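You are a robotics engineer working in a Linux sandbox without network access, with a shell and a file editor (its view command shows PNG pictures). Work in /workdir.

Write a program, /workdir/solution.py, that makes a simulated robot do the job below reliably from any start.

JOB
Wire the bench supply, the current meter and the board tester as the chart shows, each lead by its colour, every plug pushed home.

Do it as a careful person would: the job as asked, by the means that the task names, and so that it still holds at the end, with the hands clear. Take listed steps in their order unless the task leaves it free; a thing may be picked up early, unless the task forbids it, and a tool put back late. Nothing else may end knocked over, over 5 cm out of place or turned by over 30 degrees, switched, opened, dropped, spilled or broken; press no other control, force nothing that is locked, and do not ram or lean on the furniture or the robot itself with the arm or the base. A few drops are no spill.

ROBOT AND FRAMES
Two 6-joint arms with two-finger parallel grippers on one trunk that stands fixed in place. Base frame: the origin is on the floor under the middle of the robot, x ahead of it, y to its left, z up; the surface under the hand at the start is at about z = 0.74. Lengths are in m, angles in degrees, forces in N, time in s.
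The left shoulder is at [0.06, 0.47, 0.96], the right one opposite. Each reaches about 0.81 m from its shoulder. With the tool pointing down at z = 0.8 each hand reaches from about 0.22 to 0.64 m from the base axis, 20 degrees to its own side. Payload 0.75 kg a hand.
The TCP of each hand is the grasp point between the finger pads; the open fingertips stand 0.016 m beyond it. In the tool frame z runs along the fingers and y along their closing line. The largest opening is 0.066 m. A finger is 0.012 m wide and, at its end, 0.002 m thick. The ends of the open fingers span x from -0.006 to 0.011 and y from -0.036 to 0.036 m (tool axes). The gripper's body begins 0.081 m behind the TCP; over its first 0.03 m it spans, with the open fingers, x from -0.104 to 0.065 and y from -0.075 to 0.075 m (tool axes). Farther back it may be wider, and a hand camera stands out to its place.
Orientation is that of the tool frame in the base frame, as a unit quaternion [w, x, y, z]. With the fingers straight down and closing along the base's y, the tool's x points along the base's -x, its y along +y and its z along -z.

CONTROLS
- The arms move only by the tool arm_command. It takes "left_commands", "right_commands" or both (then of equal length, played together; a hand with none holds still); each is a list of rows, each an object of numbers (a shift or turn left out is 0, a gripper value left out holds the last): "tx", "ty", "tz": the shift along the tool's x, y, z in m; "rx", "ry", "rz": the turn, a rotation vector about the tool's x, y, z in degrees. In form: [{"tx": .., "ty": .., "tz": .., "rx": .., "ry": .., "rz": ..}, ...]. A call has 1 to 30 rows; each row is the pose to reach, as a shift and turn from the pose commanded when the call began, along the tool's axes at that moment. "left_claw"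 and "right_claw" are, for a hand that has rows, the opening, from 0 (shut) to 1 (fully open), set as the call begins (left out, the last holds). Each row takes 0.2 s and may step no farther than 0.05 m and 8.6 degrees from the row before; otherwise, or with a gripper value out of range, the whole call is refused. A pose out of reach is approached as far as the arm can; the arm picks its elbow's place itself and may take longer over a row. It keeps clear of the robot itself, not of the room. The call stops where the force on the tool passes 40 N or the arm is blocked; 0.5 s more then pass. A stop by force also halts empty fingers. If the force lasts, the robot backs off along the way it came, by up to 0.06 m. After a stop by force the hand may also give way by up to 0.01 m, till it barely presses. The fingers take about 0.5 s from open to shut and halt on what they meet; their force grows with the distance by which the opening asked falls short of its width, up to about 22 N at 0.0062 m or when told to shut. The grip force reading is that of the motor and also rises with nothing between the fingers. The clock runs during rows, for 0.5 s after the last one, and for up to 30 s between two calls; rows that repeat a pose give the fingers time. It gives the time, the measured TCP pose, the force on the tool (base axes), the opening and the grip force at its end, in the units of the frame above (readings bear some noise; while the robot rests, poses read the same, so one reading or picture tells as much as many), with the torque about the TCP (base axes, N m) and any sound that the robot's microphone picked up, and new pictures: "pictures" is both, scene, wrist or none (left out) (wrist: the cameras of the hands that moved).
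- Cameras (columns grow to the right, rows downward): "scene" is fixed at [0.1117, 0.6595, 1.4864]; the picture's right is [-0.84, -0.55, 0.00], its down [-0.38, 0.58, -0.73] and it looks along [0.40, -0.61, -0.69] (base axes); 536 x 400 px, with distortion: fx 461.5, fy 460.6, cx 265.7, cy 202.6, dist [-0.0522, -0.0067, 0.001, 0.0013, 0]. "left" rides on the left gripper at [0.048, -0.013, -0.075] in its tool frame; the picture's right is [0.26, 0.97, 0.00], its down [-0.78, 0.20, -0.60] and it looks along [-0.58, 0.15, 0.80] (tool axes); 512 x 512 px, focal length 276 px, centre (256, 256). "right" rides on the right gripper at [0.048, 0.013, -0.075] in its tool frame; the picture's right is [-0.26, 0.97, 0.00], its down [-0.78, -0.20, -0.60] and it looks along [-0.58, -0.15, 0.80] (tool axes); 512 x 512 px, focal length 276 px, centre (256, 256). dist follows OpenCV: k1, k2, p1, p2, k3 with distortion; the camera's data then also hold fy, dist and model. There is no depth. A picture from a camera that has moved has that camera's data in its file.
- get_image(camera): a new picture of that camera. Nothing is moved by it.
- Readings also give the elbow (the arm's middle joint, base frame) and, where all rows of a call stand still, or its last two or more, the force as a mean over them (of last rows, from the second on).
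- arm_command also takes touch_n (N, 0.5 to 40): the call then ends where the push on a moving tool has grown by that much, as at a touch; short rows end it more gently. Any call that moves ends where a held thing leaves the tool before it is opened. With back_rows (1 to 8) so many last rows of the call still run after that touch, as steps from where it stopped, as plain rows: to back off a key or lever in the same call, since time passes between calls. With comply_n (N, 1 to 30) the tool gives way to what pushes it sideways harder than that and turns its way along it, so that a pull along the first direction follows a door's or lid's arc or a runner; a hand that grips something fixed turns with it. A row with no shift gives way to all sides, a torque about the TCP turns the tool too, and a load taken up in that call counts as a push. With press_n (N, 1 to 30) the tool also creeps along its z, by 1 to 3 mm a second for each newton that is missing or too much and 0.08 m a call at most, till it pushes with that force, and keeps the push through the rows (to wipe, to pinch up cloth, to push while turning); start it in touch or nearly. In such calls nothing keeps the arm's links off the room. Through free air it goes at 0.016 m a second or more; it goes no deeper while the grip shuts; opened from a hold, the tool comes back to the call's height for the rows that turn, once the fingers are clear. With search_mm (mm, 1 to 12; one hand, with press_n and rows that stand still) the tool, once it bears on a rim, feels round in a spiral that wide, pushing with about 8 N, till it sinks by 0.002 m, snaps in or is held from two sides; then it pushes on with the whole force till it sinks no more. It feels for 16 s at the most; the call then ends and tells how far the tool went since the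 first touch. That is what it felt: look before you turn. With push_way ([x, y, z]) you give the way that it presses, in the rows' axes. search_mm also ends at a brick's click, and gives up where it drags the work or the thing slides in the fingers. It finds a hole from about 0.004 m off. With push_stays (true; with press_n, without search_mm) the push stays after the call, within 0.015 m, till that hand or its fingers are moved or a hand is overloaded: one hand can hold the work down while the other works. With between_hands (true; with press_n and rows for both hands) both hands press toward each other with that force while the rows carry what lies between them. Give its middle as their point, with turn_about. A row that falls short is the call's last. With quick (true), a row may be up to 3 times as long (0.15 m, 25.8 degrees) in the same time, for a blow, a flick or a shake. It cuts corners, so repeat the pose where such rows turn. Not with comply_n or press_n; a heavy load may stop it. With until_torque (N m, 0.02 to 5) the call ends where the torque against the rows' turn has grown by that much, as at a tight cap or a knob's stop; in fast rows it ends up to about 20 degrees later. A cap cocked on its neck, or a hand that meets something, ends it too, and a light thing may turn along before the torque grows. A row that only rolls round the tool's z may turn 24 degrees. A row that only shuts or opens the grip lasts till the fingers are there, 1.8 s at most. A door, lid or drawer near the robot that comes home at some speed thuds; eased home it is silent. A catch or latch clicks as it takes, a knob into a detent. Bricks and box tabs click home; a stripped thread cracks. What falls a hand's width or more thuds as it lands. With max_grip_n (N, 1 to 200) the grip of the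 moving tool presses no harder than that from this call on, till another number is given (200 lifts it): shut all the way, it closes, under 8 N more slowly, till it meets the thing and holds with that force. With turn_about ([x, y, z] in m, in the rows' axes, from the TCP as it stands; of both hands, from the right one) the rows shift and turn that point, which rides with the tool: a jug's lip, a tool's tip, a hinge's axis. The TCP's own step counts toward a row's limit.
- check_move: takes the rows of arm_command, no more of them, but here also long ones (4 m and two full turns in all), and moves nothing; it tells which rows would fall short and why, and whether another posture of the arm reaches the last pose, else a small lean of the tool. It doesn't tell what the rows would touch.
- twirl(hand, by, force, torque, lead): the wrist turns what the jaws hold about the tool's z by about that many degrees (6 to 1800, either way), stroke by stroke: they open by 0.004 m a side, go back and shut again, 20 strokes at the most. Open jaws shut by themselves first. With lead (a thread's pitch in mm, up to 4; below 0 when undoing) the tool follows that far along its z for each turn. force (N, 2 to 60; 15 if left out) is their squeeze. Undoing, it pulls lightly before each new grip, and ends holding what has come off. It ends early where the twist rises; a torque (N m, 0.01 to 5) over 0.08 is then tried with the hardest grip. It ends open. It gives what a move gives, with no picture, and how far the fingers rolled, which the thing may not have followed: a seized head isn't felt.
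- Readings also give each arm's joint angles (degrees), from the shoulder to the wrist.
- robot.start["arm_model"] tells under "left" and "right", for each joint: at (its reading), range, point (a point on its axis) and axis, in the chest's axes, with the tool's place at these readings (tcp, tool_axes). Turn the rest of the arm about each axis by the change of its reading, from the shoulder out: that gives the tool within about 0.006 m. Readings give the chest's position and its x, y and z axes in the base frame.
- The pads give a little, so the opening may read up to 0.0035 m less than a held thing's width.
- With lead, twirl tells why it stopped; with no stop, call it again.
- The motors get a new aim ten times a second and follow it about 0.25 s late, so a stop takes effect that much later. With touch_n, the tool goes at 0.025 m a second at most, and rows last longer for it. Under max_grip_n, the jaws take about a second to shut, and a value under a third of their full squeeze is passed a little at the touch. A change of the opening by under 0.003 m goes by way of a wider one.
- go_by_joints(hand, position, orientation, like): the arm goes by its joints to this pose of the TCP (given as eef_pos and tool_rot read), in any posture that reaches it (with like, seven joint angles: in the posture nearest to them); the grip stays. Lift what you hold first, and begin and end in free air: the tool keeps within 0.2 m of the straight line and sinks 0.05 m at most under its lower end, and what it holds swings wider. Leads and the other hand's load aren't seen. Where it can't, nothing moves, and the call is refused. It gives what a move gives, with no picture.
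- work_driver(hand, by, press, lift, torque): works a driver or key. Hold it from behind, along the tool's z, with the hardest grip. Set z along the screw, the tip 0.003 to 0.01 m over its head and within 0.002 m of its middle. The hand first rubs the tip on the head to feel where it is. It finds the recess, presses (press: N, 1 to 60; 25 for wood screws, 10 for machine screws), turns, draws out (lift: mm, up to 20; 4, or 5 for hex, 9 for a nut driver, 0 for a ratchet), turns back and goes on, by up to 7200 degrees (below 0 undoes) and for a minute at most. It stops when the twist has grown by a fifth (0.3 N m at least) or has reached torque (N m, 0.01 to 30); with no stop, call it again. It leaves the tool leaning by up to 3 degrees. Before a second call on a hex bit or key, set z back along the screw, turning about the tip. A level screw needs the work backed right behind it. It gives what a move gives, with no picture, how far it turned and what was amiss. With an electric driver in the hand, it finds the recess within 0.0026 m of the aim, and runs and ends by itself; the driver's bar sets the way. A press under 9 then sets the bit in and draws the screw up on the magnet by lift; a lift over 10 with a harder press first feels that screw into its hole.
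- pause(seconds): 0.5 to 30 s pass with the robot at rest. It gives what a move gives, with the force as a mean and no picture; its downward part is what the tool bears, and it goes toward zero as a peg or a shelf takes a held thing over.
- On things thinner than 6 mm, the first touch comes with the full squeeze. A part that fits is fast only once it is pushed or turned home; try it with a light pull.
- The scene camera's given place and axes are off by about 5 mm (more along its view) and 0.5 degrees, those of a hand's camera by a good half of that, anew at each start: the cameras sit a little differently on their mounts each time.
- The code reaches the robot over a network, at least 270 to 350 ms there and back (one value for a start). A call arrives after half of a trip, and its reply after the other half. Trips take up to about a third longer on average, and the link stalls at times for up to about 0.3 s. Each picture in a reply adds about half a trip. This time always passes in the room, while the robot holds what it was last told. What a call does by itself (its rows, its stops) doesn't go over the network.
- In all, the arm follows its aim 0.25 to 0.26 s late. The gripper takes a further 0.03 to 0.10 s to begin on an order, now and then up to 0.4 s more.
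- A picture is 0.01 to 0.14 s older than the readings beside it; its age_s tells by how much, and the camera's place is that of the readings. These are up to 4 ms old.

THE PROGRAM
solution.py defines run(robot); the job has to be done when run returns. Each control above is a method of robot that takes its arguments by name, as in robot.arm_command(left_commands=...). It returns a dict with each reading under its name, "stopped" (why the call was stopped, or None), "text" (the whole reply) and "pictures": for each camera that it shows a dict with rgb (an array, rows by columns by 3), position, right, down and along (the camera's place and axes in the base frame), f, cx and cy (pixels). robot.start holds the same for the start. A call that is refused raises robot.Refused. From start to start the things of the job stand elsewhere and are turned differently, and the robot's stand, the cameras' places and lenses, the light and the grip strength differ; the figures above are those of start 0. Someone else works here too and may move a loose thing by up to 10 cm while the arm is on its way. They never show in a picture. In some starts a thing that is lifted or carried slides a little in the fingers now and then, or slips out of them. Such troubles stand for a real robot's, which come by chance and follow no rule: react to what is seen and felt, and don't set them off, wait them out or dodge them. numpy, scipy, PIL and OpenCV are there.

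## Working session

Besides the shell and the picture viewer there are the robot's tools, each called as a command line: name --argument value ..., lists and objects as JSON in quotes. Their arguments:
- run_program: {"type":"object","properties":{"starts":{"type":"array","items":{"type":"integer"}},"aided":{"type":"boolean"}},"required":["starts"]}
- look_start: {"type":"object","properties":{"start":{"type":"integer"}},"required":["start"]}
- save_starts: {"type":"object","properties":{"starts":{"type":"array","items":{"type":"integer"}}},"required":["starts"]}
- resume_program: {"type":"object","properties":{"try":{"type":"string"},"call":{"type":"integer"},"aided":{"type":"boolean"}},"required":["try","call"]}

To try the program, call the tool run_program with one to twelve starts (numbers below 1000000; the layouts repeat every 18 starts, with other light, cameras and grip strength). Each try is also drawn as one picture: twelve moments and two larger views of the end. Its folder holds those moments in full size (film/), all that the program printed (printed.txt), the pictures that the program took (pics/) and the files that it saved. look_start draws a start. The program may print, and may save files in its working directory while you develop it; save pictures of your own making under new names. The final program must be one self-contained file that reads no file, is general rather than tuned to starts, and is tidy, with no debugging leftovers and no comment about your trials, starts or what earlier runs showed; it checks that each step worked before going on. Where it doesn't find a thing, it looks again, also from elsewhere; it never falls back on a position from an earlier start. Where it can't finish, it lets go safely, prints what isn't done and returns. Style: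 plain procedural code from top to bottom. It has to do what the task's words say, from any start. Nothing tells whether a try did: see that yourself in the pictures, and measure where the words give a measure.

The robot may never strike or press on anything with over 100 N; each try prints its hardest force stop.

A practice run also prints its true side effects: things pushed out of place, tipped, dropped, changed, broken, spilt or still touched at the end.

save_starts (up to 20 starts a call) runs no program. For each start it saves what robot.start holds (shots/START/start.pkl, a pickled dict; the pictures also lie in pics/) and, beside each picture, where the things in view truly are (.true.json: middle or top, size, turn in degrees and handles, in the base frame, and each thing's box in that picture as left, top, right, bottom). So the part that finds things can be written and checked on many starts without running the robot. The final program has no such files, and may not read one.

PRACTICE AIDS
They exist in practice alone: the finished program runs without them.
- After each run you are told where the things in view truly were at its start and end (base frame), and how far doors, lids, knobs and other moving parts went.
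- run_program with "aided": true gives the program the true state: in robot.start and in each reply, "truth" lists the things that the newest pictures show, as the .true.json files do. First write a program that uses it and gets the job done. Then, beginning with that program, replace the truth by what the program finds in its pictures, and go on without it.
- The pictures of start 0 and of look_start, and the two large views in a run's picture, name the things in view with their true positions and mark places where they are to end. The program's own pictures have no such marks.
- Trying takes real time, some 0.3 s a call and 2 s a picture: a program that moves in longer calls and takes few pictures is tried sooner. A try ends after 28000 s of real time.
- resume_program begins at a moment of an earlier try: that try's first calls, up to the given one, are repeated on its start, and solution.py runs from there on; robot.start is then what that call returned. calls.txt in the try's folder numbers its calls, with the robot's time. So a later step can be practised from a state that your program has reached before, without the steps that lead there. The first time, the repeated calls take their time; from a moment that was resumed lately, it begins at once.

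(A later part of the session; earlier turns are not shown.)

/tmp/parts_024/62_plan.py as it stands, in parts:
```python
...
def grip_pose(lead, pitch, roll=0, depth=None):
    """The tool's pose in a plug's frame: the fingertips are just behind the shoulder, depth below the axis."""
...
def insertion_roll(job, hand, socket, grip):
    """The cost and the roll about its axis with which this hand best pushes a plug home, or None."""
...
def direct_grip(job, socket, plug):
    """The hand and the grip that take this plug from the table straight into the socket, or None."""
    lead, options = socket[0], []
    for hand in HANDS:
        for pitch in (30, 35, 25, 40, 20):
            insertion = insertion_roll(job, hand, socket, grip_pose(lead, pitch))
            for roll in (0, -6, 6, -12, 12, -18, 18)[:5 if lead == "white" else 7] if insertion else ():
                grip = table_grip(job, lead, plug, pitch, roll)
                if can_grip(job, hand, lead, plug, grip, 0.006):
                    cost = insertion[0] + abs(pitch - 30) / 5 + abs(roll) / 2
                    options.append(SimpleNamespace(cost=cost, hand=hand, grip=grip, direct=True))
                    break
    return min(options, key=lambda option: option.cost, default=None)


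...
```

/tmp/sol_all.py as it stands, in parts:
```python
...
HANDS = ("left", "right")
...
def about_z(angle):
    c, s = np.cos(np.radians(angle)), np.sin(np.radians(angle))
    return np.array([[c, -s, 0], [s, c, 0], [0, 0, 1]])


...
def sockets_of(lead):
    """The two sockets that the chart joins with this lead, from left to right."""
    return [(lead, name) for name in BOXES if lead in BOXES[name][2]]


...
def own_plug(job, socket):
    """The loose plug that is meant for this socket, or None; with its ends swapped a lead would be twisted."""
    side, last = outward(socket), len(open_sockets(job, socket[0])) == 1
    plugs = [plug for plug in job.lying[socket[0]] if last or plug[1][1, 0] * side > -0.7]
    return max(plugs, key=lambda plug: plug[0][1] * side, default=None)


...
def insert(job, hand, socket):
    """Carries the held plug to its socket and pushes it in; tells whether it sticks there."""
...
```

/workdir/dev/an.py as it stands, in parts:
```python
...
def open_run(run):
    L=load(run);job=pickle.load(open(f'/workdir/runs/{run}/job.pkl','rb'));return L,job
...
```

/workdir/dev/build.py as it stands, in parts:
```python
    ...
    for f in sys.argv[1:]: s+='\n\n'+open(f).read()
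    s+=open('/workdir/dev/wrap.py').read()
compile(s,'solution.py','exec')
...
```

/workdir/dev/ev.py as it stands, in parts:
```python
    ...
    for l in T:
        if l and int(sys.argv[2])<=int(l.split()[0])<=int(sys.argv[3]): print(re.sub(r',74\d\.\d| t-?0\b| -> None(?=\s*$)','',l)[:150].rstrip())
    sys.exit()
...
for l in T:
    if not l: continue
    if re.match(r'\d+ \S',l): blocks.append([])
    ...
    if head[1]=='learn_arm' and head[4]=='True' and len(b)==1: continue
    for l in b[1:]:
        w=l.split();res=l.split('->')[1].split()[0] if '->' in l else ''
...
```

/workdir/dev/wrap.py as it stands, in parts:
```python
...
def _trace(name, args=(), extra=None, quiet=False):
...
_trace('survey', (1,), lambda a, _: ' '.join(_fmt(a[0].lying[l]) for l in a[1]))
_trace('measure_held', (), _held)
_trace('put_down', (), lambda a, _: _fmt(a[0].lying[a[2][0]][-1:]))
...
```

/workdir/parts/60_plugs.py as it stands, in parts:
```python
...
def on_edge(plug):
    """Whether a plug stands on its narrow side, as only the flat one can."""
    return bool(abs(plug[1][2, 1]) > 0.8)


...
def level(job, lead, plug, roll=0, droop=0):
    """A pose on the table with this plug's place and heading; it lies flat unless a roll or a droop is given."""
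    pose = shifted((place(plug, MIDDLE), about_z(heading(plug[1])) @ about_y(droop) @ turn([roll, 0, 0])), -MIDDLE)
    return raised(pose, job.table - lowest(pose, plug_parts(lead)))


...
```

View /workdir/v/a.png

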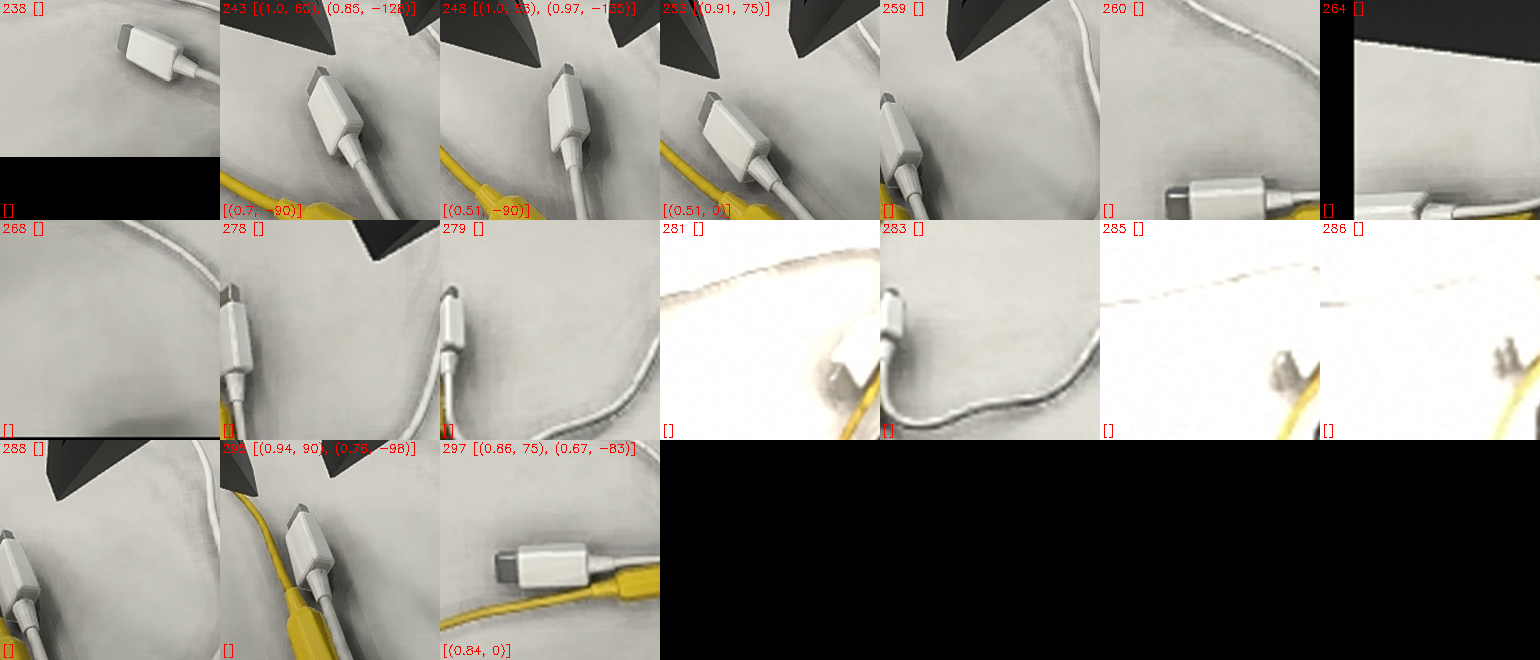

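```bash
cd /workdir && python3 - <<'E'
def sub(p,old,new):
    s=open(p).read();assert s.count(old)==1,(p,old,s.count(old));open(p,'w').write(s.replace(old,new))
sub('parts/60_plugs.py','abs(plug[1][2, 1]) > 0.8)','abs(plug[1][2, 1]) > 0.87)')
sub('parts/62_plan.py','''    lead, options = socket[0], []
    for hand in HANDS:
        for pitch in (30, 35, 25, 40, 20):
            insertion = insertion_roll(job, hand, socket, grip_pose(lead, pitch))
            for roll in (0, -6, 6, -12, 12, -18, 18)[:5 if lead == "white" else 7] if insertion else ():
''','''    lead, options = socket[0], []
    steepest = 18 if lead != "white" else 24 if abs(plug[1][2, 1]) > 0.5 else 12
    for hand in HANDS:
        for pitch in (30, 35, 25, 40, 20):
            insertion = insertion_roll(job, hand, socket, grip_pose(lead, pitch))
            for roll in sorted(range(-steepest, steepest + 1, 6), key=abs) if insertion else ():
''')
s=open('dev/wrap.py').read()
s=s.replace("_trace('measure_held', (), _held)","_trace('lead_order')\n_trace('measure_held', (), _held)")
open('dev/wrap.py','w').write(s)
s=open('dev/ev.py').read()
s=s.replace("    for l in b[1:]:","    if head[1]=='lead_order': print(','.join(w.strip('[]')[:3] for w in head[3:]),end=' | ');continue\n    for l in b[1:]:")
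open('dev/ev.py','w').write(s)
E
awk 'length>120 {print FILENAME": "FNR}' parts/*.py; python3 dev/build.py && rm -rf /tmp/parts_025 && cp -r parts /tmp/parts_025; python3 - <<'E'
import sys;sys.path.insert(0,'/workdir/dev')
from an import *
L,job=open_run('024_start179');r=next(r for r in L[148:] if r.get('pictures'));vars(job).update(vars(pickle.loads(r['state'])))
job.lying['white']=[(np.array([.4424,-.234,.7444]),about_z(-76)),(np.array([.489,-.3627,.7444]),about_z(97))]
print([own_plug(job,s)[0] for s in sockets_of('white')])
for roll in (0,55,-55): print(roll,direct_grip(job,('white','tester'),level(job,'white',(np.array([.37,-.081,0]),about_z(45)),roll)) is not None)
E
```

```text
[array([ 0.49, -0.36,  0.74]), array([ 0.44, -0.23,  0.74])]
0 True
55 True
-55 True
```

run_program --starts '[207,225,243,261,165,183,178,196,181,269,179,189]'

```text
start 207: the program ran to its end; ended at 1028 s after 431 calls; force stops 0; side effects: none; picture: runs/025_start207/film.png
truly, at the start (base frame, m): yellow patch lead middle [0.271, 0.049, 0.742]; yellow patch plug middle [0.257, 0.281, 0.746], turned 4.0 degrees; yellow patch plug middle [0.285, -0.184, 0.746], turned 3.0 degrees; blue patch lead middle [0.257, 0.011, 0.744]; blue patch plug middle [0.259, 0.181, 0.746], turned 0.0 degrees; blue patch plug middle [0.252, -0.159, 0.746], turned -3.0 degrees; white patch lead middle [0.312, -0.16, 0.742]; white patch plug middle [0.349, 0.004, 0.744], turned -13.0 degrees; white patch plug middle [0.275, -0.325, 0.744], turned -13.0 degrees; red patch lead middle [0.38, 0.073, 0.744]; red patch plug middle [0.392, 0.245, 0.746], turned -3.0 degrees; red patch plug middle [0.372, -0.099, 0.746], turned -1.0 degrees; black patch lead middle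 [0.373, 0.011, 0.743]; black patch plug middle [0.329, 0.178, 0.746], turned 15.0 degrees; black patch plug middle [0.416, -0.156, 0.746], turned 15.0 degrees; black spacer middle [0.299, -0.403, 0.757], turned -90.0 degrees
truly, at the end (base frame, m): yellow patch lead middle [0.394, -0.009, 0.767]; yellow patch plug middle [0.479, 0.16, 0.784], turned -90.0 degrees; blue patch lead middle [0.398, 0.153, 0.771]; blue patch plug middle [0.476, 0.25, 0.785], turned -90.0 degrees; blue patch plug middle [0.476, 0.058, 0.784], turned 91.0 degrees; white patch lead middle [0.399, -0.171, 0.768]; white patch plug middle [0.475, -0.076, 0.784], turned -90.0 degrees; white patch plug middle [0.475, -0.27, 0.784], turned 90.0 degrees; red patch lead middle [0.398, 0.109, 0.767]; red patch plug middle [0.479, 0.205, 0.784], turned -90.0 degrees; red patch plug middle [0.479, 0.014, 0.784], turned 90.0 degrees; black patch lead middle [0.399, -0.124, 0.767]; black patch plug middle [0.479, -0.03, 0.784], turned -90.0 degrees; reel spindle middle [0.275, -0.445, 0.776], turned -90.0 degrees; black spacer middle [0.299, -0.403, 0.757], turned -90.0 degrees; black spacer middle [0.253, -0.403, 0.757], turned -90.0 degrees
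All five leads are plugged home.
snapped 10 calls 432 cpu 85

start 225: the program ran to its end; ended at 1849 s after 810 calls; force stops 0; side effects: none; picture: runs/025_start225/film.png
truly, at the start (base frame, m): yellow patch lead middle [0.271, 0.049, 0.742]; yellow patch plug middle [0.257, 0.281, 0.746], turned 4.0 degrees; yellow patch plug middle [0.286, -0.184, 0.746], turned 3.0 degrees; blue patch lead middle [0.257, 0.011, 0.744]; blue patch plug middle [0.258, 0.181, 0.746], turned 0.0 degrees; blue patch plug middle [0.252, -0.159, 0.746], turned -3.0 degrees; white patch lead middle [0.312, -0.16, 0.742]; white patch plug middle [0.349, 0.004, 0.744], turned -13.0 degrees; white patch plug middle [0.275, -0.325, 0.744], turned -13.0 degrees; red patch lead middle [0.38, 0.073, 0.744]; red patch plug middle [0.392, 0.245, 0.746], turned -3.0 degrees; red patch plug middle [0.372, -0.099, 0.746], turned -1.0 degrees; black patch lead middle [0.373, 0.011, 0.743]; black patch plug middle [0.329, 0.178, 0.746], turned 15.0 degrees; black patch plug middle [0.416, -0.156, 0.746], turned 15.0 degrees; black spacer middle [0.299, -0.403, 0.757], turned -90.0 degrees
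truly, at the end (base frame, m): yellow patch lead middle [0.394, -0.009, 0.766]; yellow patch plug middle [0.479, 0.16, 0.784], turned -90.0 degrees; yellow patch plug middle [0.479, -0.18, 0.784], turned 90.0 degrees; blue patch lead middle [0.397, 0.153, 0.772]; blue patch plug middle [0.476, 0.25, 0.785], turned -90.0 degrees; blue patch plug middle [0.476, 0.058, 0.784], turned 90.0 degrees; white patch lead middle [0.399, -0.171, 0.766]; white patch plug middle [0.475, -0.076, 0.784], turned -90.0 degrees; white patch plug middle [0.475, -0.27, 0.783], turned 90.0 degrees; red patch lead middle [0.399, 0.107, 0.767]; red patch plug middle [0.479, 0.205, 0.784], turned -90.0 degrees; red patch plug middle [0.479, 0.014, 0.784], turned 90.0 degrees; black patch lead middle [0.4, -0.124, 0.766]; black patch plug middle [0.479, -0.03, 0.784], turned -90.0 degrees; black patch plug middle [0.479, -0.225, 0.784], turned 90.0 degrees; reel spindle middle [0.275, -0.445, 0.776], turned -90.0 degrees
Not plugged home: white at the tester
snapped 10 calls 811 cpu 97

start 243: the program ran to its end; ended at 1112 s after 469 calls; force stops 0; side effects: none; picture: runs/025_start243/film.png
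truly, at the start (base frame, m): yellow patch lead middle [0.271, 0.049, 0.742]; yellow patch plug middle [0.257, 0.281, 0.746], turned 4.0 degrees; yellow patch plug middle [0.285, -0.184, 0.746], turned 3.0 degrees; blue patch lead middle [0.257, 0.011, 0.744]; blue patch plug middle [0.259, 0.181, 0.746], turned 0.0 degrees; blue patch plug middle [0.252, -0.159, 0.746], turned -3.0 degrees; white patch lead middle [0.312, -0.16, 0.742]; white patch plug middle [0.349, 0.004, 0.744], turned -13.0 degrees; white patch plug middle [0.275, -0.325, 0.744], turned -13.0 degrees; red patch lead middle [0.38, 0.073, 0.744]; red patch plug middle [0.392, 0.245, 0.746], turned -3.0 degrees; red patch plug middle [0.372, -0.099, 0.746], turned -1.0 degrees; black patch lead middle [0.373, 0.011, 0.743]; black patch plug middle [0.329, 0.178, 0.746], turned 15.0 degrees; black patch plug middle [0.416, -0.156, 0.746], turned 15.0 degrees; black spacer middle [0.299, -0.403, 0.757], turned -90.0 degrees
truly, at the end (base frame, m): yellow patch lead middle [0.394, -0.01, 0.765]; yellow patch plug middle [0.479, 0.16, 0.784], turned -90.0 degrees; yellow patch plug middle [0.479, -0.18, 0.784], turned 90.0 degrees; blue patch lead middle [0.397, 0.153, 0.772]; blue patch plug middle [0.476, 0.25, 0.784], turned -90.0 degrees; blue patch plug middle [0.476, 0.058, 0.785], turned 90.0 degrees; white patch lead middle [0.4, -0.172, 0.767]; white patch plug middle [0.475, -0.076, 0.784], turned -90.0 degrees; white patch plug middle [0.475, -0.27, 0.784], turned 90.0 degrees; red patch lead middle [0.399, 0.109, 0.767]; red patch plug middle [0.479, 0.205, 0.784], turned -90.0 degrees; red patch plug middle [0.479, 0.014, 0.784], turned 90.0 degrees; black patch lead middle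 [0.417, -0.113, 0.767]; black patch plug middle [0.479, -0.03, 0.784], turned -90.0 degrees; black patch plug middle [0.479, -0.225, 0.784], turned -90.0 degrees; reel spindle middle [0.275, -0.445, 0.776], turned -90.0 degrees
All five leads are plugged home.
snapped 10 calls 470 cpu 82

start 261: the program ran to its end; ended at 1069 s after 447 calls; force stops 0; side effects: none; picture: runs/025_start261/film.png
truly, at the start (base frame, m): yellow patch lead middle [0.271, 0.049, 0.742]; yellow patch plug middle [0.257, 0.281, 0.746], turned 4.0 degrees; yellow patch plug middle [0.285, -0.184, 0.746], turned 3.0 degrees; blue patch lead middle [0.257, 0.011, 0.744]; blue patch plug middle [0.259, 0.181, 0.746], turned 0.0 degrees; blue patch plug middle [0.252, -0.159, 0.746], turned -3.0 degrees; white patch lead middle [0.312, -0.16, 0.742]; white patch plug middle [0.349, 0.004, 0.744], turned -13.0 degrees; white patch plug middle [0.275, -0.325, 0.744], turned -13.0 degrees; red patch lead middle [0.38, 0.073, 0.744]; red patch plug middle [0.392, 0.245, 0.746], turned -3.0 degrees; red patch plug middle [0.372, -0.099, 0.746], turned -1.0 degrees; black patch lead middle [0.373, 0.011, 0.743]; black patch plug middle [0.329, 0.178, 0.746], turned 15.0 degrees; black patch plug middle [0.416, -0.156, 0.746], turned 15.0 degrees; black spacer middle [0.299, -0.403, 0.757], turned -90.0 degrees
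truly, at the end (base frame, m): yellow patch lead middle [0.394, -0.009, 0.767]; yellow patch plug middle [0.479, 0.16, 0.784], turned -90.0 degrees; yellow patch plug middle [0.479, -0.18, 0.784], turned 89.0 degrees; blue patch lead middle [0.398, 0.153, 0.771]; blue patch plug middle [0.476, 0.25, 0.784], turned -90.0 degrees; white patch lead middle [0.399, -0.172, 0.769]; white patch plug middle [0.475, -0.076, 0.784], turned -90.0 degrees; white patch plug middle [0.475, -0.27, 0.784], turned 90.0 degrees; red patch lead middle [0.398, 0.109, 0.768]; red patch plug middle [0.479, 0.205, 0.784], turned -90.0 degrees; red patch plug middle [0.479, 0.014, 0.784], turned 90.0 degrees; black patch lead middle [0.399, -0.124, 0.767]; black patch plug middle [0.479, -0.03, 0.784], turned -90.0 degrees; black patch plug middle [0.479, -0.225, 0.784], turned 89.0 degrees; reel spindle middle [0.275, -0.445, 0.776], turned -90.0 degrees; black spacer middle [0.299, -0.403, 0.757], turned -90.0 degrees
All five leads are plugged home.
snapped 10 calls 448 cpu 82

start 165: the program ran to its end; ended at 1138 s after 462 calls; force stops 0; side effects: none; picture: runs/025_start165/film.png
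truly, at the start (base frame, m): yellow patch lead middle [0.36, 0.053, 0.742]; yellow patch plug middle [0.296, 0.277, 0.746], turned 16.0 degrees; yellow patch plug middle [0.425, -0.172, 0.746], turned 15.0 degrees; blue patch lead middle [0.374, 0.184, 0.743]; blue patch plug middle [0.393, 0.352, 0.746], turned -7.0 degrees; blue patch plug middle [0.353, 0.017, 0.746], turned -7.0 degrees; white patch lead middle [0.373, -0.039, 0.744]; white patch plug middle [0.384, 0.129, 0.744], turned -4.0 degrees; white patch plug middle [0.369, -0.207, 0.744], turned -2.0 degrees; red patch lead middle [0.444, 0.173, 0.743]; red patch plug middle [0.476, 0.343, 0.746], turned -11.0 degrees; red patch plug middle [0.412, 0.004, 0.746], turned -11.0 degrees; black patch lead middle [0.482, 0.009, 0.743]; black patch plug middle [0.493, 0.181, 0.746], turned -4.0 degrees; black patch plug middle [0.471, -0.163, 0.746], turned -4.0 degrees; black spacer middle [0.349, -0.353, 0.757], turned -90.0 degrees
truly, at the end (base frame, m): yellow patch lead middle [0.449, 0.039, 0.759]; yellow patch plug middle [0.529, 0.21, 0.784], turned -90.0 degrees; yellow patch plug middle [0.529, -0.13, 0.784], turned 90.0 degrees; blue patch lead middle [0.457, 0.214, 0.768]; blue patch plug middle [0.526, 0.3, 0.784], turned 90.0 degrees; blue patch plug middle [0.526, 0.108, 0.784], turned -89.0 degrees; white patch lead middle [0.449, -0.119, 0.769]; white patch plug middle [0.525, -0.22, 0.784], turned 90.0 degrees; red patch lead middle [0.451, 0.16, 0.762]; red patch plug middle [0.529, 0.255, 0.784], turned -90.0 degrees; red patch plug middle [0.529, 0.064, 0.784], turned 90.0 degrees; black patch lead middle [0.456, -0.071, 0.766]; black patch plug middle [0.529, -0.175, 0.784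], turned 90.0 degrees; reel spindle middle [0.325, -0.395, 0.776], turned -90.0 degrees; black spacer middle [0.303, -0.353, 0.757], turned -90.0 degrees; brass thumb nut middle [0.303, -0.439, 0.754], turned -90.0 degrees
All five leads are plugged home.
snapped 10 calls 463 cpu 96

start 183: the program ran to its end; ended at 1209 s after 501 calls; force stops 1, the hardest at 40 N; side effects: none; picture: runs/025_start183/film.png
truly, at the start (base frame, m): yellow patch lead middle [0.36, 0.053, 0.742]; yellow patch plug middle [0.296, 0.277, 0.746], turned 16.0 degrees; yellow patch plug middle [0.425, -0.172, 0.746], turned 15.0 degrees; blue patch lead middle [0.374, 0.184, 0.743]; blue patch plug middle [0.393, 0.352, 0.746], turned -7.0 degrees; blue patch plug middle [0.353, 0.017, 0.746], turned -7.0 degrees; white patch lead middle [0.373, -0.039, 0.744]; white patch plug middle [0.384, 0.129, 0.744], turned -4.0 degrees; white patch plug middle [0.369, -0.207, 0.744], turned -2.0 degrees; red patch lead middle [0.444, 0.173, 0.743]; red patch plug middle [0.476, 0.343, 0.746], turned -11.0 degrees; red patch plug middle [0.412, 0.004, 0.746], turned -11.0 degrees; black patch lead middle [0.482, 0.008, 0.743]; black patch plug middle [0.493, 0.18, 0.746], turned -4.0 degrees; black patch plug middle [0.471, -0.163, 0.746], turned -4.0 degrees; black spacer middle [0.303, -0.353, 0.757], turned -90.0 degrees
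truly, at the end (base frame, m): yellow patch lead middle [0.448, 0.038, 0.764]; yellow patch plug middle [0.529, 0.21, 0.784], turned -87.0 degrees; yellow patch plug middle [0.529, -0.13, 0.784], turned 86.0 degrees; blue patch lead middle [0.449, 0.191, 0.77]; blue patch plug middle [0.526, 0.3, 0.784], turned -90.0 degrees; blue patch plug middle [0.526, 0.108, 0.784], turned 90.0 degrees; white patch lead middle [0.45, -0.119, 0.768]; white patch plug middle [0.525, -0.026, 0.784], turned -90.0 degrees; white patch plug middle [0.525, -0.22, 0.784], turned 90.0 degrees; red patch lead middle [0.448, 0.159, 0.767]; red patch plug middle [0.529, 0.255, 0.784], turned -90.0 degrees; red patch plug middle [0.529, 0.064, 0.784], turned 90.0 degrees; black patch lead middle [0.456, -0.068, 0.769]; black patch plug middle [0.529, 0.02, 0.784], turned -90.0 degrees; black patch plug middle [0.529, -0.175, 0.784], turned 90.0 degrees; reel spindle middle [0.325, -0.395, 0.776], turned -90.0 degrees
All five leads are plugged home.
snapped 10 calls 502 cpu 99

start 178: the program ran to its end; ended at 1099 s after 470 calls; force stops 0; side effects: none; picture: runs/025_start178/film.png
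truly, at the start (base frame, m): yellow patch lead middle [0.305, -0.017, 0.742]; yellow patch plug middle [0.308, 0.216, 0.746], turned -2.0 degrees; yellow patch plug middle [0.295, -0.251, 0.746], turned -5.0 degrees; blue patch lead middle [0.324, -0.003, 0.744]; blue patch plug middle [0.356, 0.163, 0.746], turned -10.0 degrees; blue patch plug middle [0.286, -0.166, 0.746], turned -13.0 degrees; white patch lead middle [0.353, -0.157, 0.742]; white patch plug middle [0.344, 0.011, 0.744], turned 3.0 degrees; white patch plug middle [0.363, -0.326, 0.744], turned 3.0 degrees; red patch lead middle [0.405, 0.069, 0.743]; red patch plug middle [0.42, 0.241, 0.746], turned -5.0 degrees; red patch plug middle [0.39, -0.102, 0.746], turned -5.0 degrees; black patch lead middle [0.456, -0.005, 0.743]; black patch plug middle [0.452, 0.167, 0.746], turned 1.0 degrees; black patch plug middle [0.46, -0.177, 0.746], turned 1.0 degrees; scrap tray middle [0.385, 0.4, 0.749], turned -90.0 degrees
truly, at the end (base frame, m): yellow patch lead middle [0.394, -0.01, 0.766]; yellow patch plug middle [0.479, 0.16, 0.784], turned -90.0 degrees; blue patch lead middle [0.397, 0.153, 0.772]; blue patch plug middle [0.476, 0.25, 0.785], turned -90.0 degrees; blue patch plug middle [0.476, 0.058, 0.785], turned 91.0 degrees; white patch lead middle [0.399, -0.172, 0.768]; white patch plug middle [0.476, -0.076, 0.784], turned -90.0 degrees; red patch lead middle [0.398, 0.109, 0.767]; red patch plug middle [0.479, 0.205, 0.784], turned -90.0 degrees; black patch lead middle [0.4, -0.124, 0.766]; reel spindle middle [0.275, -0.445, 0.776], turned -90.0 degrees; black spacer middle [0.253, -0.403, 0.757], turned -90.0 degrees; black spacer middle [0.299, -0.403, 0.757], turned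 -90.0 degrees; red toe clamp middle [0.345, -0.406, 0.757], turned -90.0 degrees; brass thumb nut middle [0.253, -0.489, 0.754], turned -90.0 degrees; brass thumb nut middle [0.303, -0.489, 0.754], turned -90.0 degrees
All five leads are plugged home.
snapped 10 calls 471 cpu 84

start 196: the program ran to its end; ended at 1221 s after 504 calls; force stops 0; side effects: none; picture: runs/025_start196/film.png
truly, at the start (base frame, m): yellow patch lead middle [0.305, -0.017, 0.742]; yellow patch plug middle [0.308, 0.216, 0.746], turned -2.0 degrees; yellow patch plug middle [0.295, -0.251, 0.746], turned -5.0 degrees; blue patch lead middle [0.324, -0.003, 0.744]; blue patch plug middle [0.356, 0.163, 0.746], turned -10.0 degrees; blue patch plug middle [0.286, -0.166, 0.746], turned -13.0 degrees; white patch lead middle [0.353, -0.157, 0.742]; white patch plug middle [0.344, 0.011, 0.744], turned 3.0 degrees; white patch plug middle [0.363, -0.326, 0.744], turned 3.0 degrees; red patch lead middle [0.405, 0.069, 0.743]; red patch plug middle [0.42, 0.241, 0.746], turned -5.0 degrees; red patch plug middle [0.39, -0.102, 0.746], turned -5.0 degrees; black patch lead middle [0.456, -0.005, 0.743]; black patch plug middle [0.452, 0.167, 0.746], turned 1.0 degrees; black patch plug middle [0.46, -0.177, 0.746], turned 1.0 degrees; scrap tray middle [0.385, 0.4, 0.749], turned -90.0 degrees
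truly, at the end (base frame, m): yellow patch lead middle [0.395, -0.01, 0.765]; yellow patch plug middle [0.479, 0.16, 0.784], turned -90.0 degrees; yellow patch plug middle [0.479, -0.18, 0.784], turned 90.0 degrees; blue patch lead middle [0.398, 0.153, 0.771]; blue patch plug middle [0.476, 0.25, 0.785], turned -89.0 degrees; blue patch plug middle [0.476, 0.058, 0.784], turned 90.0 degrees; white patch lead middle [0.401, -0.168, 0.766]; white patch plug middle [0.475, -0.076, 0.784], turned -90.0 degrees; white patch plug middle [0.475, -0.27, 0.784], turned 90.0 degrees; red patch lead middle [0.399, 0.109, 0.767]; red patch plug middle [0.479, 0.205, 0.784], turned -90.0 degrees; red patch plug middle [0.479, 0.014, 0.784], turned 90.0 degrees; black patch lead middle [0.4, -0.125, 0.764]; black patch plug middle [0.479, -0.03, 0.784], turned -90.0 degrees; black patch plug middle [0.479, -0.225, 0.784], turned 89.0 degrees; reel spindle middle [0.275, -0.445, 0.776], turned -90.0 degrees
All five leads are plugged home.
snapped 10 calls 505 cpu 87

start 181: the program ran to its end; ended at 2591 s after 962 calls; force stops 7, the hardest at 47 N; side effects: none; picture: runs/025_start181/film.png
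truly, at the start (base frame, m): yellow patch lead middle [0.274, -0.129, 0.743]; yellow patch plug middle [0.286, 0.102, 0.747], turned 0.0 degrees; yellow patch plug middle [0.243, -0.359, 0.746], turned -7.0 degrees; blue patch lead middle [0.297, 0.079, 0.743]; blue patch plug middle [0.302, 0.247, 0.746], turned -1.0 degrees; blue patch plug middle [0.288, -0.089, 0.747], turned 2.0 degrees; white patch lead middle [0.339, -0.162, 0.743]; white patch plug middle [0.388, -0.004, 0.745], turned -30.0 degrees; white patch plug middle [0.336, -0.329, 0.744], turned 5.0 degrees; red patch lead middle [0.368, -0.081, 0.743]; red patch plug middle [0.36, 0.091, 0.746], turned 4.0 degrees; red patch plug middle [0.373, -0.253, 0.746], turned 2.0 degrees; black patch lead middle [0.419, -0.195, 0.743]; black patch plug middle [0.433, -0.024, 0.746], turned -5.0 degrees; black patch plug middle [0.405, -0.367, 0.746], turned -5.0 degrees; scrap tray middle [0.385, 0.35, 0.749], turned -90.0 degrees
truly, at the end (base frame, m): yellow patch lead middle [0.418, -0.063, 0.783]; yellow patch plug middle [0.479, 0.11, 0.784], turned -91.0 degrees; yellow patch plug middle [0.478, -0.23, 0.784], turned 90.0 degrees; blue patch lead middle [0.4, 0.1, 0.781]; blue patch plug middle [0.476, 0.2, 0.784], turned -90.0 degrees; blue patch plug middle [0.476, 0.009, 0.784], turned 87.0 degrees; white patch lead middle [0.451, -0.226, 0.793]; white patch plug middle [0.475, -0.126, 0.783], turned -90.0 degrees; white patch plug middle [0.475, -0.32, 0.784], turned 90.0 degrees; red patch lead middle [0.399, 0.06, 0.765]; red patch plug middle [0.479, 0.155, 0.784], turned -90.0 degrees; red patch plug middle [0.479, -0.036, 0.784], turned 90.0 degrees; black patch lead middle [0.445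, -0.185, 0.79]; black patch plug middle [0.479, -0.275, 0.784], turned 90.0 degrees; black spacer middle [0.253, -0.453, 0.757], turned -90.0 degrees; reel spindle middle [0.275, -0.495, 0.776], turned -90.0 degrees
All five leads are plugged home.
snapped 10 calls 963 cpu 136

start 269: the program ran to its end; ended at 1293 s after 533 calls; force stops 0; side effects: none; picture: runs/025_start269/film.png
truly, at the start (base frame, m): yellow patch lead middle [0.308, 0.147, 0.742]; yellow patch plug middle [0.249, 0.373, 0.746], turned 15.0 degrees; yellow patch plug middle [0.372, -0.078, 0.746], turned 15.0 degrees; blue patch lead middle [0.324, 0.214, 0.744]; blue patch plug middle [0.308, 0.378, 0.746], turned 17.0 degrees; blue patch plug middle [0.281, 0.055, 0.746], turned -25.0 degrees; white patch lead middle [0.397, -0.058, 0.742]; white patch plug middle [0.362, 0.107, 0.744], turned 12.0 degrees; white patch plug middle [0.436, -0.222, 0.744], turned 15.0 degrees; red patch lead middle [0.364, 0.205, 0.743]; red patch plug middle [0.34, 0.376, 0.746], turned 8.0 degrees; red patch plug middle [0.387, 0.035, 0.746], turned 8.0 degrees; black patch lead middle [0.423, 0.017, 0.744]; black patch plug middle [0.442, 0.187, 0.746], turned -5.0 degrees; black patch plug middle [0.377, -0.147, 0.746], turned -25.0 degrees; scrap tray middle [0.385, 0.5, 0.749], turned -90.0 degrees
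truly, at the end (base frame, m): yellow patch lead middle [0.394, 0.091, 0.766]; yellow patch plug middle [0.479, 0.26, 0.784], turned -90.0 degrees; yellow patch plug middle [0.479, -0.08, 0.784], turned 90.0 degrees; blue patch lead middle [0.408, 0.251, 0.761]; blue patch plug middle [0.476, 0.35, 0.784], turned -90.0 degrees; blue patch plug middle [0.476, 0.158, 0.784], turned 90.0 degrees; white patch lead middle [0.4, -0.072, 0.767]; white patch plug middle [0.475, 0.024, 0.784], turned -90.0 degrees; red patch lead middle [0.405, 0.207, 0.768]; red patch plug middle [0.479, 0.305, 0.784], turned -90.0 degrees; red patch plug middle [0.479, 0.114, 0.784], turned 90.0 degrees; black patch lead middle [0.399, -0.026, 0.769]; black patch plug middle [0.479, 0.07, 0.784], turned -90.0 degrees; reel spindle middle [0.275, -0.345, 0.776], turned -90.0 degrees; brass thumb nut middle [0.253, -0.389, 0.754], turned -90.0 degrees; brass thumb nut middle [0.303, -0.389, 0.754], turned -90.0 degrees
All five leads are plugged home.
snapped 10 calls 534 cpu 103

start 179: the program ran to its end; ended at 1578 s after 602 calls; force stops 0; side effects: none; picture: runs/025_start179/film.png
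truly, at the start (base frame, m): yellow patch lead middle [0.308, 0.147, 0.742]; yellow patch plug middle [0.249, 0.373, 0.746], turned 15.0 degrees; yellow patch plug middle [0.372, -0.078, 0.746], turned 15.0 degrees; blue patch lead middle [0.324, 0.214, 0.744]; blue patch plug middle [0.308, 0.378, 0.746], turned 17.0 degrees; blue patch plug middle [0.281, 0.055, 0.746], turned -25.0 degrees; white patch lead middle [0.397, -0.058, 0.742]; white patch plug middle [0.362, 0.107, 0.744], turned 12.0 degrees; white patch plug middle [0.436, -0.222, 0.744], turned 15.0 degrees; red patch lead middle [0.364, 0.205, 0.743]; red patch plug middle [0.34, 0.376, 0.746], turned 8.0 degrees; red patch plug middle [0.387, 0.035, 0.746], turned 8.0 degrees; black patch lead middle [0.423, 0.017, 0.744]; black patch plug middle [0.441, 0.187, 0.746], turned -5.0 degrees; black patch plug middle [0.377, -0.147, 0.746], turned -25.0 degrees; black spacer middle [0.299, -0.303, 0.757], turned -90.0 degrees
truly, at the end (base frame, m): yellow patch lead middle [0.395, 0.088, 0.763]; yellow patch plug middle [0.479, 0.26, 0.784], turned -90.0 degrees; yellow patch plug middle [0.479, -0.08, 0.784], turned 90.0 degrees; blue patch lead middle [0.41, 0.249, 0.762]; blue patch plug middle [0.476, 0.35, 0.784], turned -89.0 degrees; blue patch plug middle [0.476, 0.158, 0.784], turned 90.0 degrees; white patch lead middle [0.401, -0.072, 0.765]; white patch plug middle [0.475, 0.024, 0.784], turned -90.0 degrees; white patch plug middle [0.476, -0.17, 0.784], turned 90.0 degrees; red patch lead middle [0.405, 0.21, 0.766]; red patch plug middle [0.479, 0.305, 0.784], turned -90.0 degrees; red patch plug middle [0.479, 0.114, 0.784], turned 90.0 degrees; black patch lead middle [0.403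, -0.031, 0.769]; black patch plug middle [0.479, 0.07, 0.784], turned -90.0 degrees; black patch plug middle [0.479, -0.125, 0.784], turned 90.0 degrees; reel spindle middle [0.275, -0.345, 0.776], turned -90.0 degrees
All five leads are plugged home.
snapped 10 calls 603 cpu 120

start 189: the program ran to its end; ended at 1049 s after 452 calls; force stops 0; side effects: none; picture: runs/025_start189/film.png
truly, at the start (base frame, m): yellow patch lead middle [0.271, 0.049, 0.742]; yellow patch plug middle [0.257, 0.281, 0.746], turned 4.0 degrees; yellow patch plug middle [0.286, -0.184, 0.746], turned 3.0 degrees; blue patch lead middle [0.257, 0.011, 0.744]; blue patch plug middle [0.258, 0.181, 0.746], turned 0.0 degrees; blue patch plug middle [0.252, -0.159, 0.746], turned -3.0 degrees; white patch lead middle [0.312, -0.16, 0.742]; white patch plug middle [0.349, 0.004, 0.744], turned -13.0 degrees; white patch plug middle [0.275, -0.325, 0.744], turned -13.0 degrees; red patch lead middle [0.38, 0.073, 0.744]; red patch plug middle [0.392, 0.245, 0.746], turned -3.0 degrees; red patch plug middle [0.372, -0.099, 0.746], turned -1.0 degrees; black patch lead middle [0.373, 0.011, 0.743]; black patch plug middle [0.329, 0.178, 0.746], turned 15.0 degrees; black patch plug middle [0.416, -0.156, 0.746], turned 15.0 degrees; scrap tray middle [0.385, 0.4, 0.749], turned -90.0 degrees
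truly, at the end (base frame, m): yellow patch lead middle [0.394, -0.009, 0.767]; yellow patch plug middle [0.479, 0.16, 0.784], turned -90.0 degrees; blue patch lead middle [0.397, 0.154, 0.774]; blue patch plug middle [0.475, 0.25, 0.785], turned -89.0 degrees; white patch lead middle [0.399, -0.171, 0.769]; white patch plug middle [0.476, -0.27, 0.784], turned 90.0 degrees; red patch lead middle [0.398, 0.109, 0.768]; red patch plug middle [0.479, 0.205, 0.784], turned -90.0 degrees; black patch lead middle [0.4, -0.123, 0.767]; black patch plug middle [0.479, -0.225, 0.784], turned 89.0 degrees; reel spindle middle [0.275, -0.445, 0.776], turned -90.0 degrees; black spacer middle [0.299, -0.403, 0.757], turned -90.0 degrees; black spacer middle [0.253, -0.403, 0.757], turned -90.0 degrees; red toe clamp middle [0.345, -0.406, 0.757], turned -90.0 degrees; brass thumb nut middle [0.253, -0.489, 0.754], turned -90.0 degrees; brass thumb nut middle [0.303, -0.489, 0.754], turned -90.0 degrees
All five leads are plugged home.
snapped 10 calls 453 cpu 82
```

```bash
cd /workdir; for s in 225 181 183 243 179; do echo "== $s"; python3 dev/ev.py 025_start$s | cut -c1-1100; done; grep "inspect white-tester\|push" runs/025_start225/events.txt | tail -22 | cut -c1-100
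```

```text
== 225
== 181
== 183
== 243
== 179
570   inspect white-tester -> (-1.6,0.1,-0.1 h1 t-0) 139/0.78 
578   push  -> 9.6  
590   inspect white-tester -> (-1.6,0.1,-0.1 h1 t-0) 139/0.79 
594   push  -> 9.2  
606   inspect white-tester -> (-1.6,0.1,-0.1 h1 t-0) 139/0.82 
614   push  -> 9.0  
635   inspect white-tester -> (-1.4,0.2,-0.0 h1 t-0) 138/0.78 
642   push  -> 10.3  
654   inspect white-tester -> (-1.6,0.1,-0.0 h1 t-0) 139/0.78 
662   push  -> 9.1  
674   inspect white-tester -> (-1.7,0.1,-0.1 h1 t0) 139/0.76 
681   push  -> 8.9  
693   inspect white-tester -> (-1.7,0.0,-0.1 h1 t-0) 139/0.76 
701   push  -> 9.2  
725   inspect white-tester -> (-1.4,0.1,-0.0 h1 t-0) 138/0.76 
730   push  -> 9.1  
744   inspect white-tester -> (-1.6,0.1,-0.1 h1 t-0) 139/0.77 
752   push  -> 9.4  
764   inspect white-tester -> (-1.7,0.1,-0.1 h1 t-0) 139/0.78 
772   push  -> 8.8  
784   inspect white-tester -> (-1.5,0.2,-0.0 h1 t-0) 138/0.75 
788   push  -> 9.0  Traceback (most recent call last):
  File "/workdir/dev/ev.py", line 20, in <module>
    c={'look_again':'L','pick_up':'P','insert':'I','put_down':'D','survey':'S','inspect':'v','grip_seated':'G','push':'p','measure_held':'','lifting_grip':'F' if head[1]=='plug_in' or bad else '','close_on':'','direct_grip':'','make_fast':'','nudge':'N','tow':'T','cable_beside':'' if bad else 'H','take':''}.get(w[1],'?'+w[1])
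                                                                                                                                                                                                                                                                                                                         ~^^^
IndexError: list index out of range
Traceback (most recent call last):
  File "/workdir/dev/ev.py", line 20, in <module>
    c={'look_again':'L','pick_up':'P','insert':'I','put_down':'D','survey':'S','inspect':'v','grip_seated':'G','push':'p','measure_held':'','lifting_grip':'F' if head[1]=='plug_in' or bad else '','close_on':'','direct_grip':'','make_fast':'','nudge':'N','tow':'T','cable_beside':'' if bad else 'H','take':''}.get(w[1],'?'+w[1])
                                                                                                                                                                                                                                                                                                                         ~^^^
IndexError: list index out of range
Traceback (most recent call last):
  File "/workdir/dev/ev.py", line 20, in <module>
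    c={'look_again':'L','pick_up':'P','insert':'I','put_down':'D','survey':'S','inspect':'v','grip_seated':'G','push':'p','measure_held':'','lifting_grip':'F' if head[1]=='plug_in' or bad else '','close_on':'','direct_grip':'','make_fast':'','nudge':'N','tow':'T','cable_beside':'' if bad else 'H','take':''}.get(w[1],'?'+w[1])
                                                                                                                                                                                                                                                                                                                         ~^^^
IndexError: list index out of range
Traceback (most recent call last):
  File "/workdir/dev/ev.py", line 20, in <module>
    c={'look_again':'L','pick_up':'P','insert':'I','put_down':'D','survey':'S','inspect':'v','grip_seated':'G','push':'p','measure_held':'','lifting_grip':'F' if head[1]=='plug_in' or bad else '','close_on':'','direct_grip':'','make_fast':'','nudge':'N','tow':'T','cable_beside':'' if bad else 'H','take':''}.get(w[1],'?'+w[1])
                                                                                                                                                                                                                                                                                                                         ~^^^
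IndexError: list index out of range
Traceback (most recent call last):
  File "/workdir/dev/ev.py", line 20, in <module>
    c={'look_again':'L','pick_up':'P','insert':'I','put_down':'D','survey':'S','inspect':'v','grip_seated':'G','push':'p','measure_held':'','lifting_grip':'F' if head[1]=='plug_in' or bad else '','close_on':'','direct_grip':'','make_fast':'','nudge':'N','tow':'T','cable_beside':'' if bad else 'H','take':''}.get(w[1],'?'+w[1])
                                                                                                                                                                                                                                                                                                                         ~^^^
IndexError: list index out of range
```

```bash
cd /workdir && sed -i "s/    if not l: continue/    if not re.match(r'\\\\d+ +[a-z!R]',l): continue/; s/        if l and int/        if re.match(r'\\\\d+ +[a-z!R]',l) and int/" dev/ev.py; sed -i "s/^_trace('lead_order')$/_lead_order = lead_order\ndef lead_order(job, flats):\n    r = _lead_order(job, flats); _EV.append(f'{len(_TAP[0].log)} lead_order -> {_fmt(r)}'); return r/" dev/wrap.py; grep -n "lead_order" runs/025_start225/events.txt | cut -c1-100; for s in 225 181 183 243 179; do echo "== $s"; python3 dev/ev.py 025_start$s 2>&1| cut -c1-1100; done; grep "inspect white-tester" runs/025_start225/events.txt | head -3;  python3 dev/ev.py 025_start225 440 530 | grep "inspect" | cut -c1-90
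```

```text
664:42 lead_order  -> [black red white yellow blue]  
== 225
bla,red,whi,yel,blu | 42 ~white LPDS | 63 ~red LPDLLPDS | 101 black-supp LHFLPDLPIp* | 151 black-test L-SLPIp* | 190 red-supply LPIp* | 222 red-meter LLHFLPDLPIp* | 273 white-supp LPIp* | 304 white-test LPIp* | 347 yellow-met LPIp* | 378 yellow-tes LLPIp* | 415 blue-suppl LLPIp* | 444 blue-meter LLPIp* | 474 ?white-test vGpvGpvGpvGp | 549 ?white-test vGpvGpvGpvGp | 635 ?white-test vGpvGpvGpvGp | 725 ?white-test vGpvGpvGpvGp | 
== 181
bla,red,whi,blu,yel | 30 ~white LPDS | 53 ~red LPDL-SLPDS | 96 black-supp LPIp* | 131 black-test LLPIp* | 166 red-supply LPIp* | 202 red-meter LLPIp* | 243 white-supp LPIp* | 274 white-test LLPIp* | 309 blue-suppl LHFLPDLPIp* | 349 blue-meter LPIp* | 381 yellow-met LHFLFLPDLLPIp* | 436 yellow-tes L-SLPIpvGp*vG<pop>p*v | 512 ?white-test v-<blocked><arr><arr><blocked><blocked><arr> | 524 ?black-test v-<arr><arr><arr><arr><arr><arr> | 539 ?white-supp v-<arr><arr><arr><arr><arr><arr> | 551 ?black-supp v-<stop><stop><stop><arr><arr><arr> | 563 ?red-supply v-<stop><stop><blocked><stop><stop> | 576 ?yellow-met vGpv | 597 black-supp S | 618 black-test S | 639 black-supp SL-S | 704 red-supply S | 725 red-supply S | 767 white-supp S | 788 white-test S | 809 white-supp S | 835 ?white-test vGpv | 854 ?black-test vGpv | 872 ?white-supp vGpv | 889 ?black-supp vGpv | 909 ?red-supply vGpv | 927 ?blue-suppl vGpv | 
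== 183
bla,red,whi,blu,yel | 35 ~yellow LPDS | 53 ~blue LPDS | 70 ~red LPDLLPDS | 108 black-supp LPI-DLPIp* | 154 black-test LLPIpp* | 206 red-supply LPIp* | 240 red-meter LLPIp* | 281 white-supp LPIp* | 308 white-test LLPIp* | 341 blue-suppl LPIp* | 372 blue-meter L-SLP-c-<stop>LPIp* | 425 yellow-met LPIp* | 456 yellow-tes LLPIp* | 
== 243
bla,red,whi,yel,blu | 37 ~white LPDS | 58 ~red LPDLLPDS | 94 black-supp LHFLPDLLPIp* | 140 black-test LLPIp* | 172 red-supply LPIp* | 203 red-meter LLHFLPDLHFLPDLPIp* | 266 white-supp LPIp* | 297 white-test LPIp* | 329 yellow-met LPIp* | 359 yellow-tes LLPIp* | 395 blue-suppl LPIp* | 426 blue-meter LLPIp* | 
== 179
whi,bla,red,yel,blu | 56 ~yellow LPDS | 74 ~red LPDL-SLP-c-LPDS | 126 ~black LPDLLPDS | 162 white-supp L-SLPIp* | 213 white-test LPIp* | 258 black-supp LHFLPDLPIp* | 305 black-test LLPIp* | 347 red-supply LPIp* | 382 red-meter L-SLHFLPDLPI-DLPIp* | 460 yellow-met LPIp* | 492 yellow-tes LPIp* | 527 blue-suppl LPIp* | 559 blue-meter LLLPIp* | 
474   inspect white-tester -> (-1.4,0.3,0.0 h-0 t-1) 138/0.81 
491   inspect white-tester -> (-1.2,0.2,0.0 h1 t-1) 138/0.79 
506   inspect white-tester -> (-1.3,0.2,-0.0 h1 t-1) 138/0.78 
474   inspect white-tester -> (-1.4,0.3,0.0 h-0 t-1) 138/0.81
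491   inspect white-tester -> (-1.2,0.2,0.0 h1 t-1) 138/0.79
506   inspect white-tester -> (-1.3,0.2,-0.0 h1 t-1) 138/0.78
523   inspect white-tester -> (-1.7,0.1,-0.0 h1) 139/0.76
```

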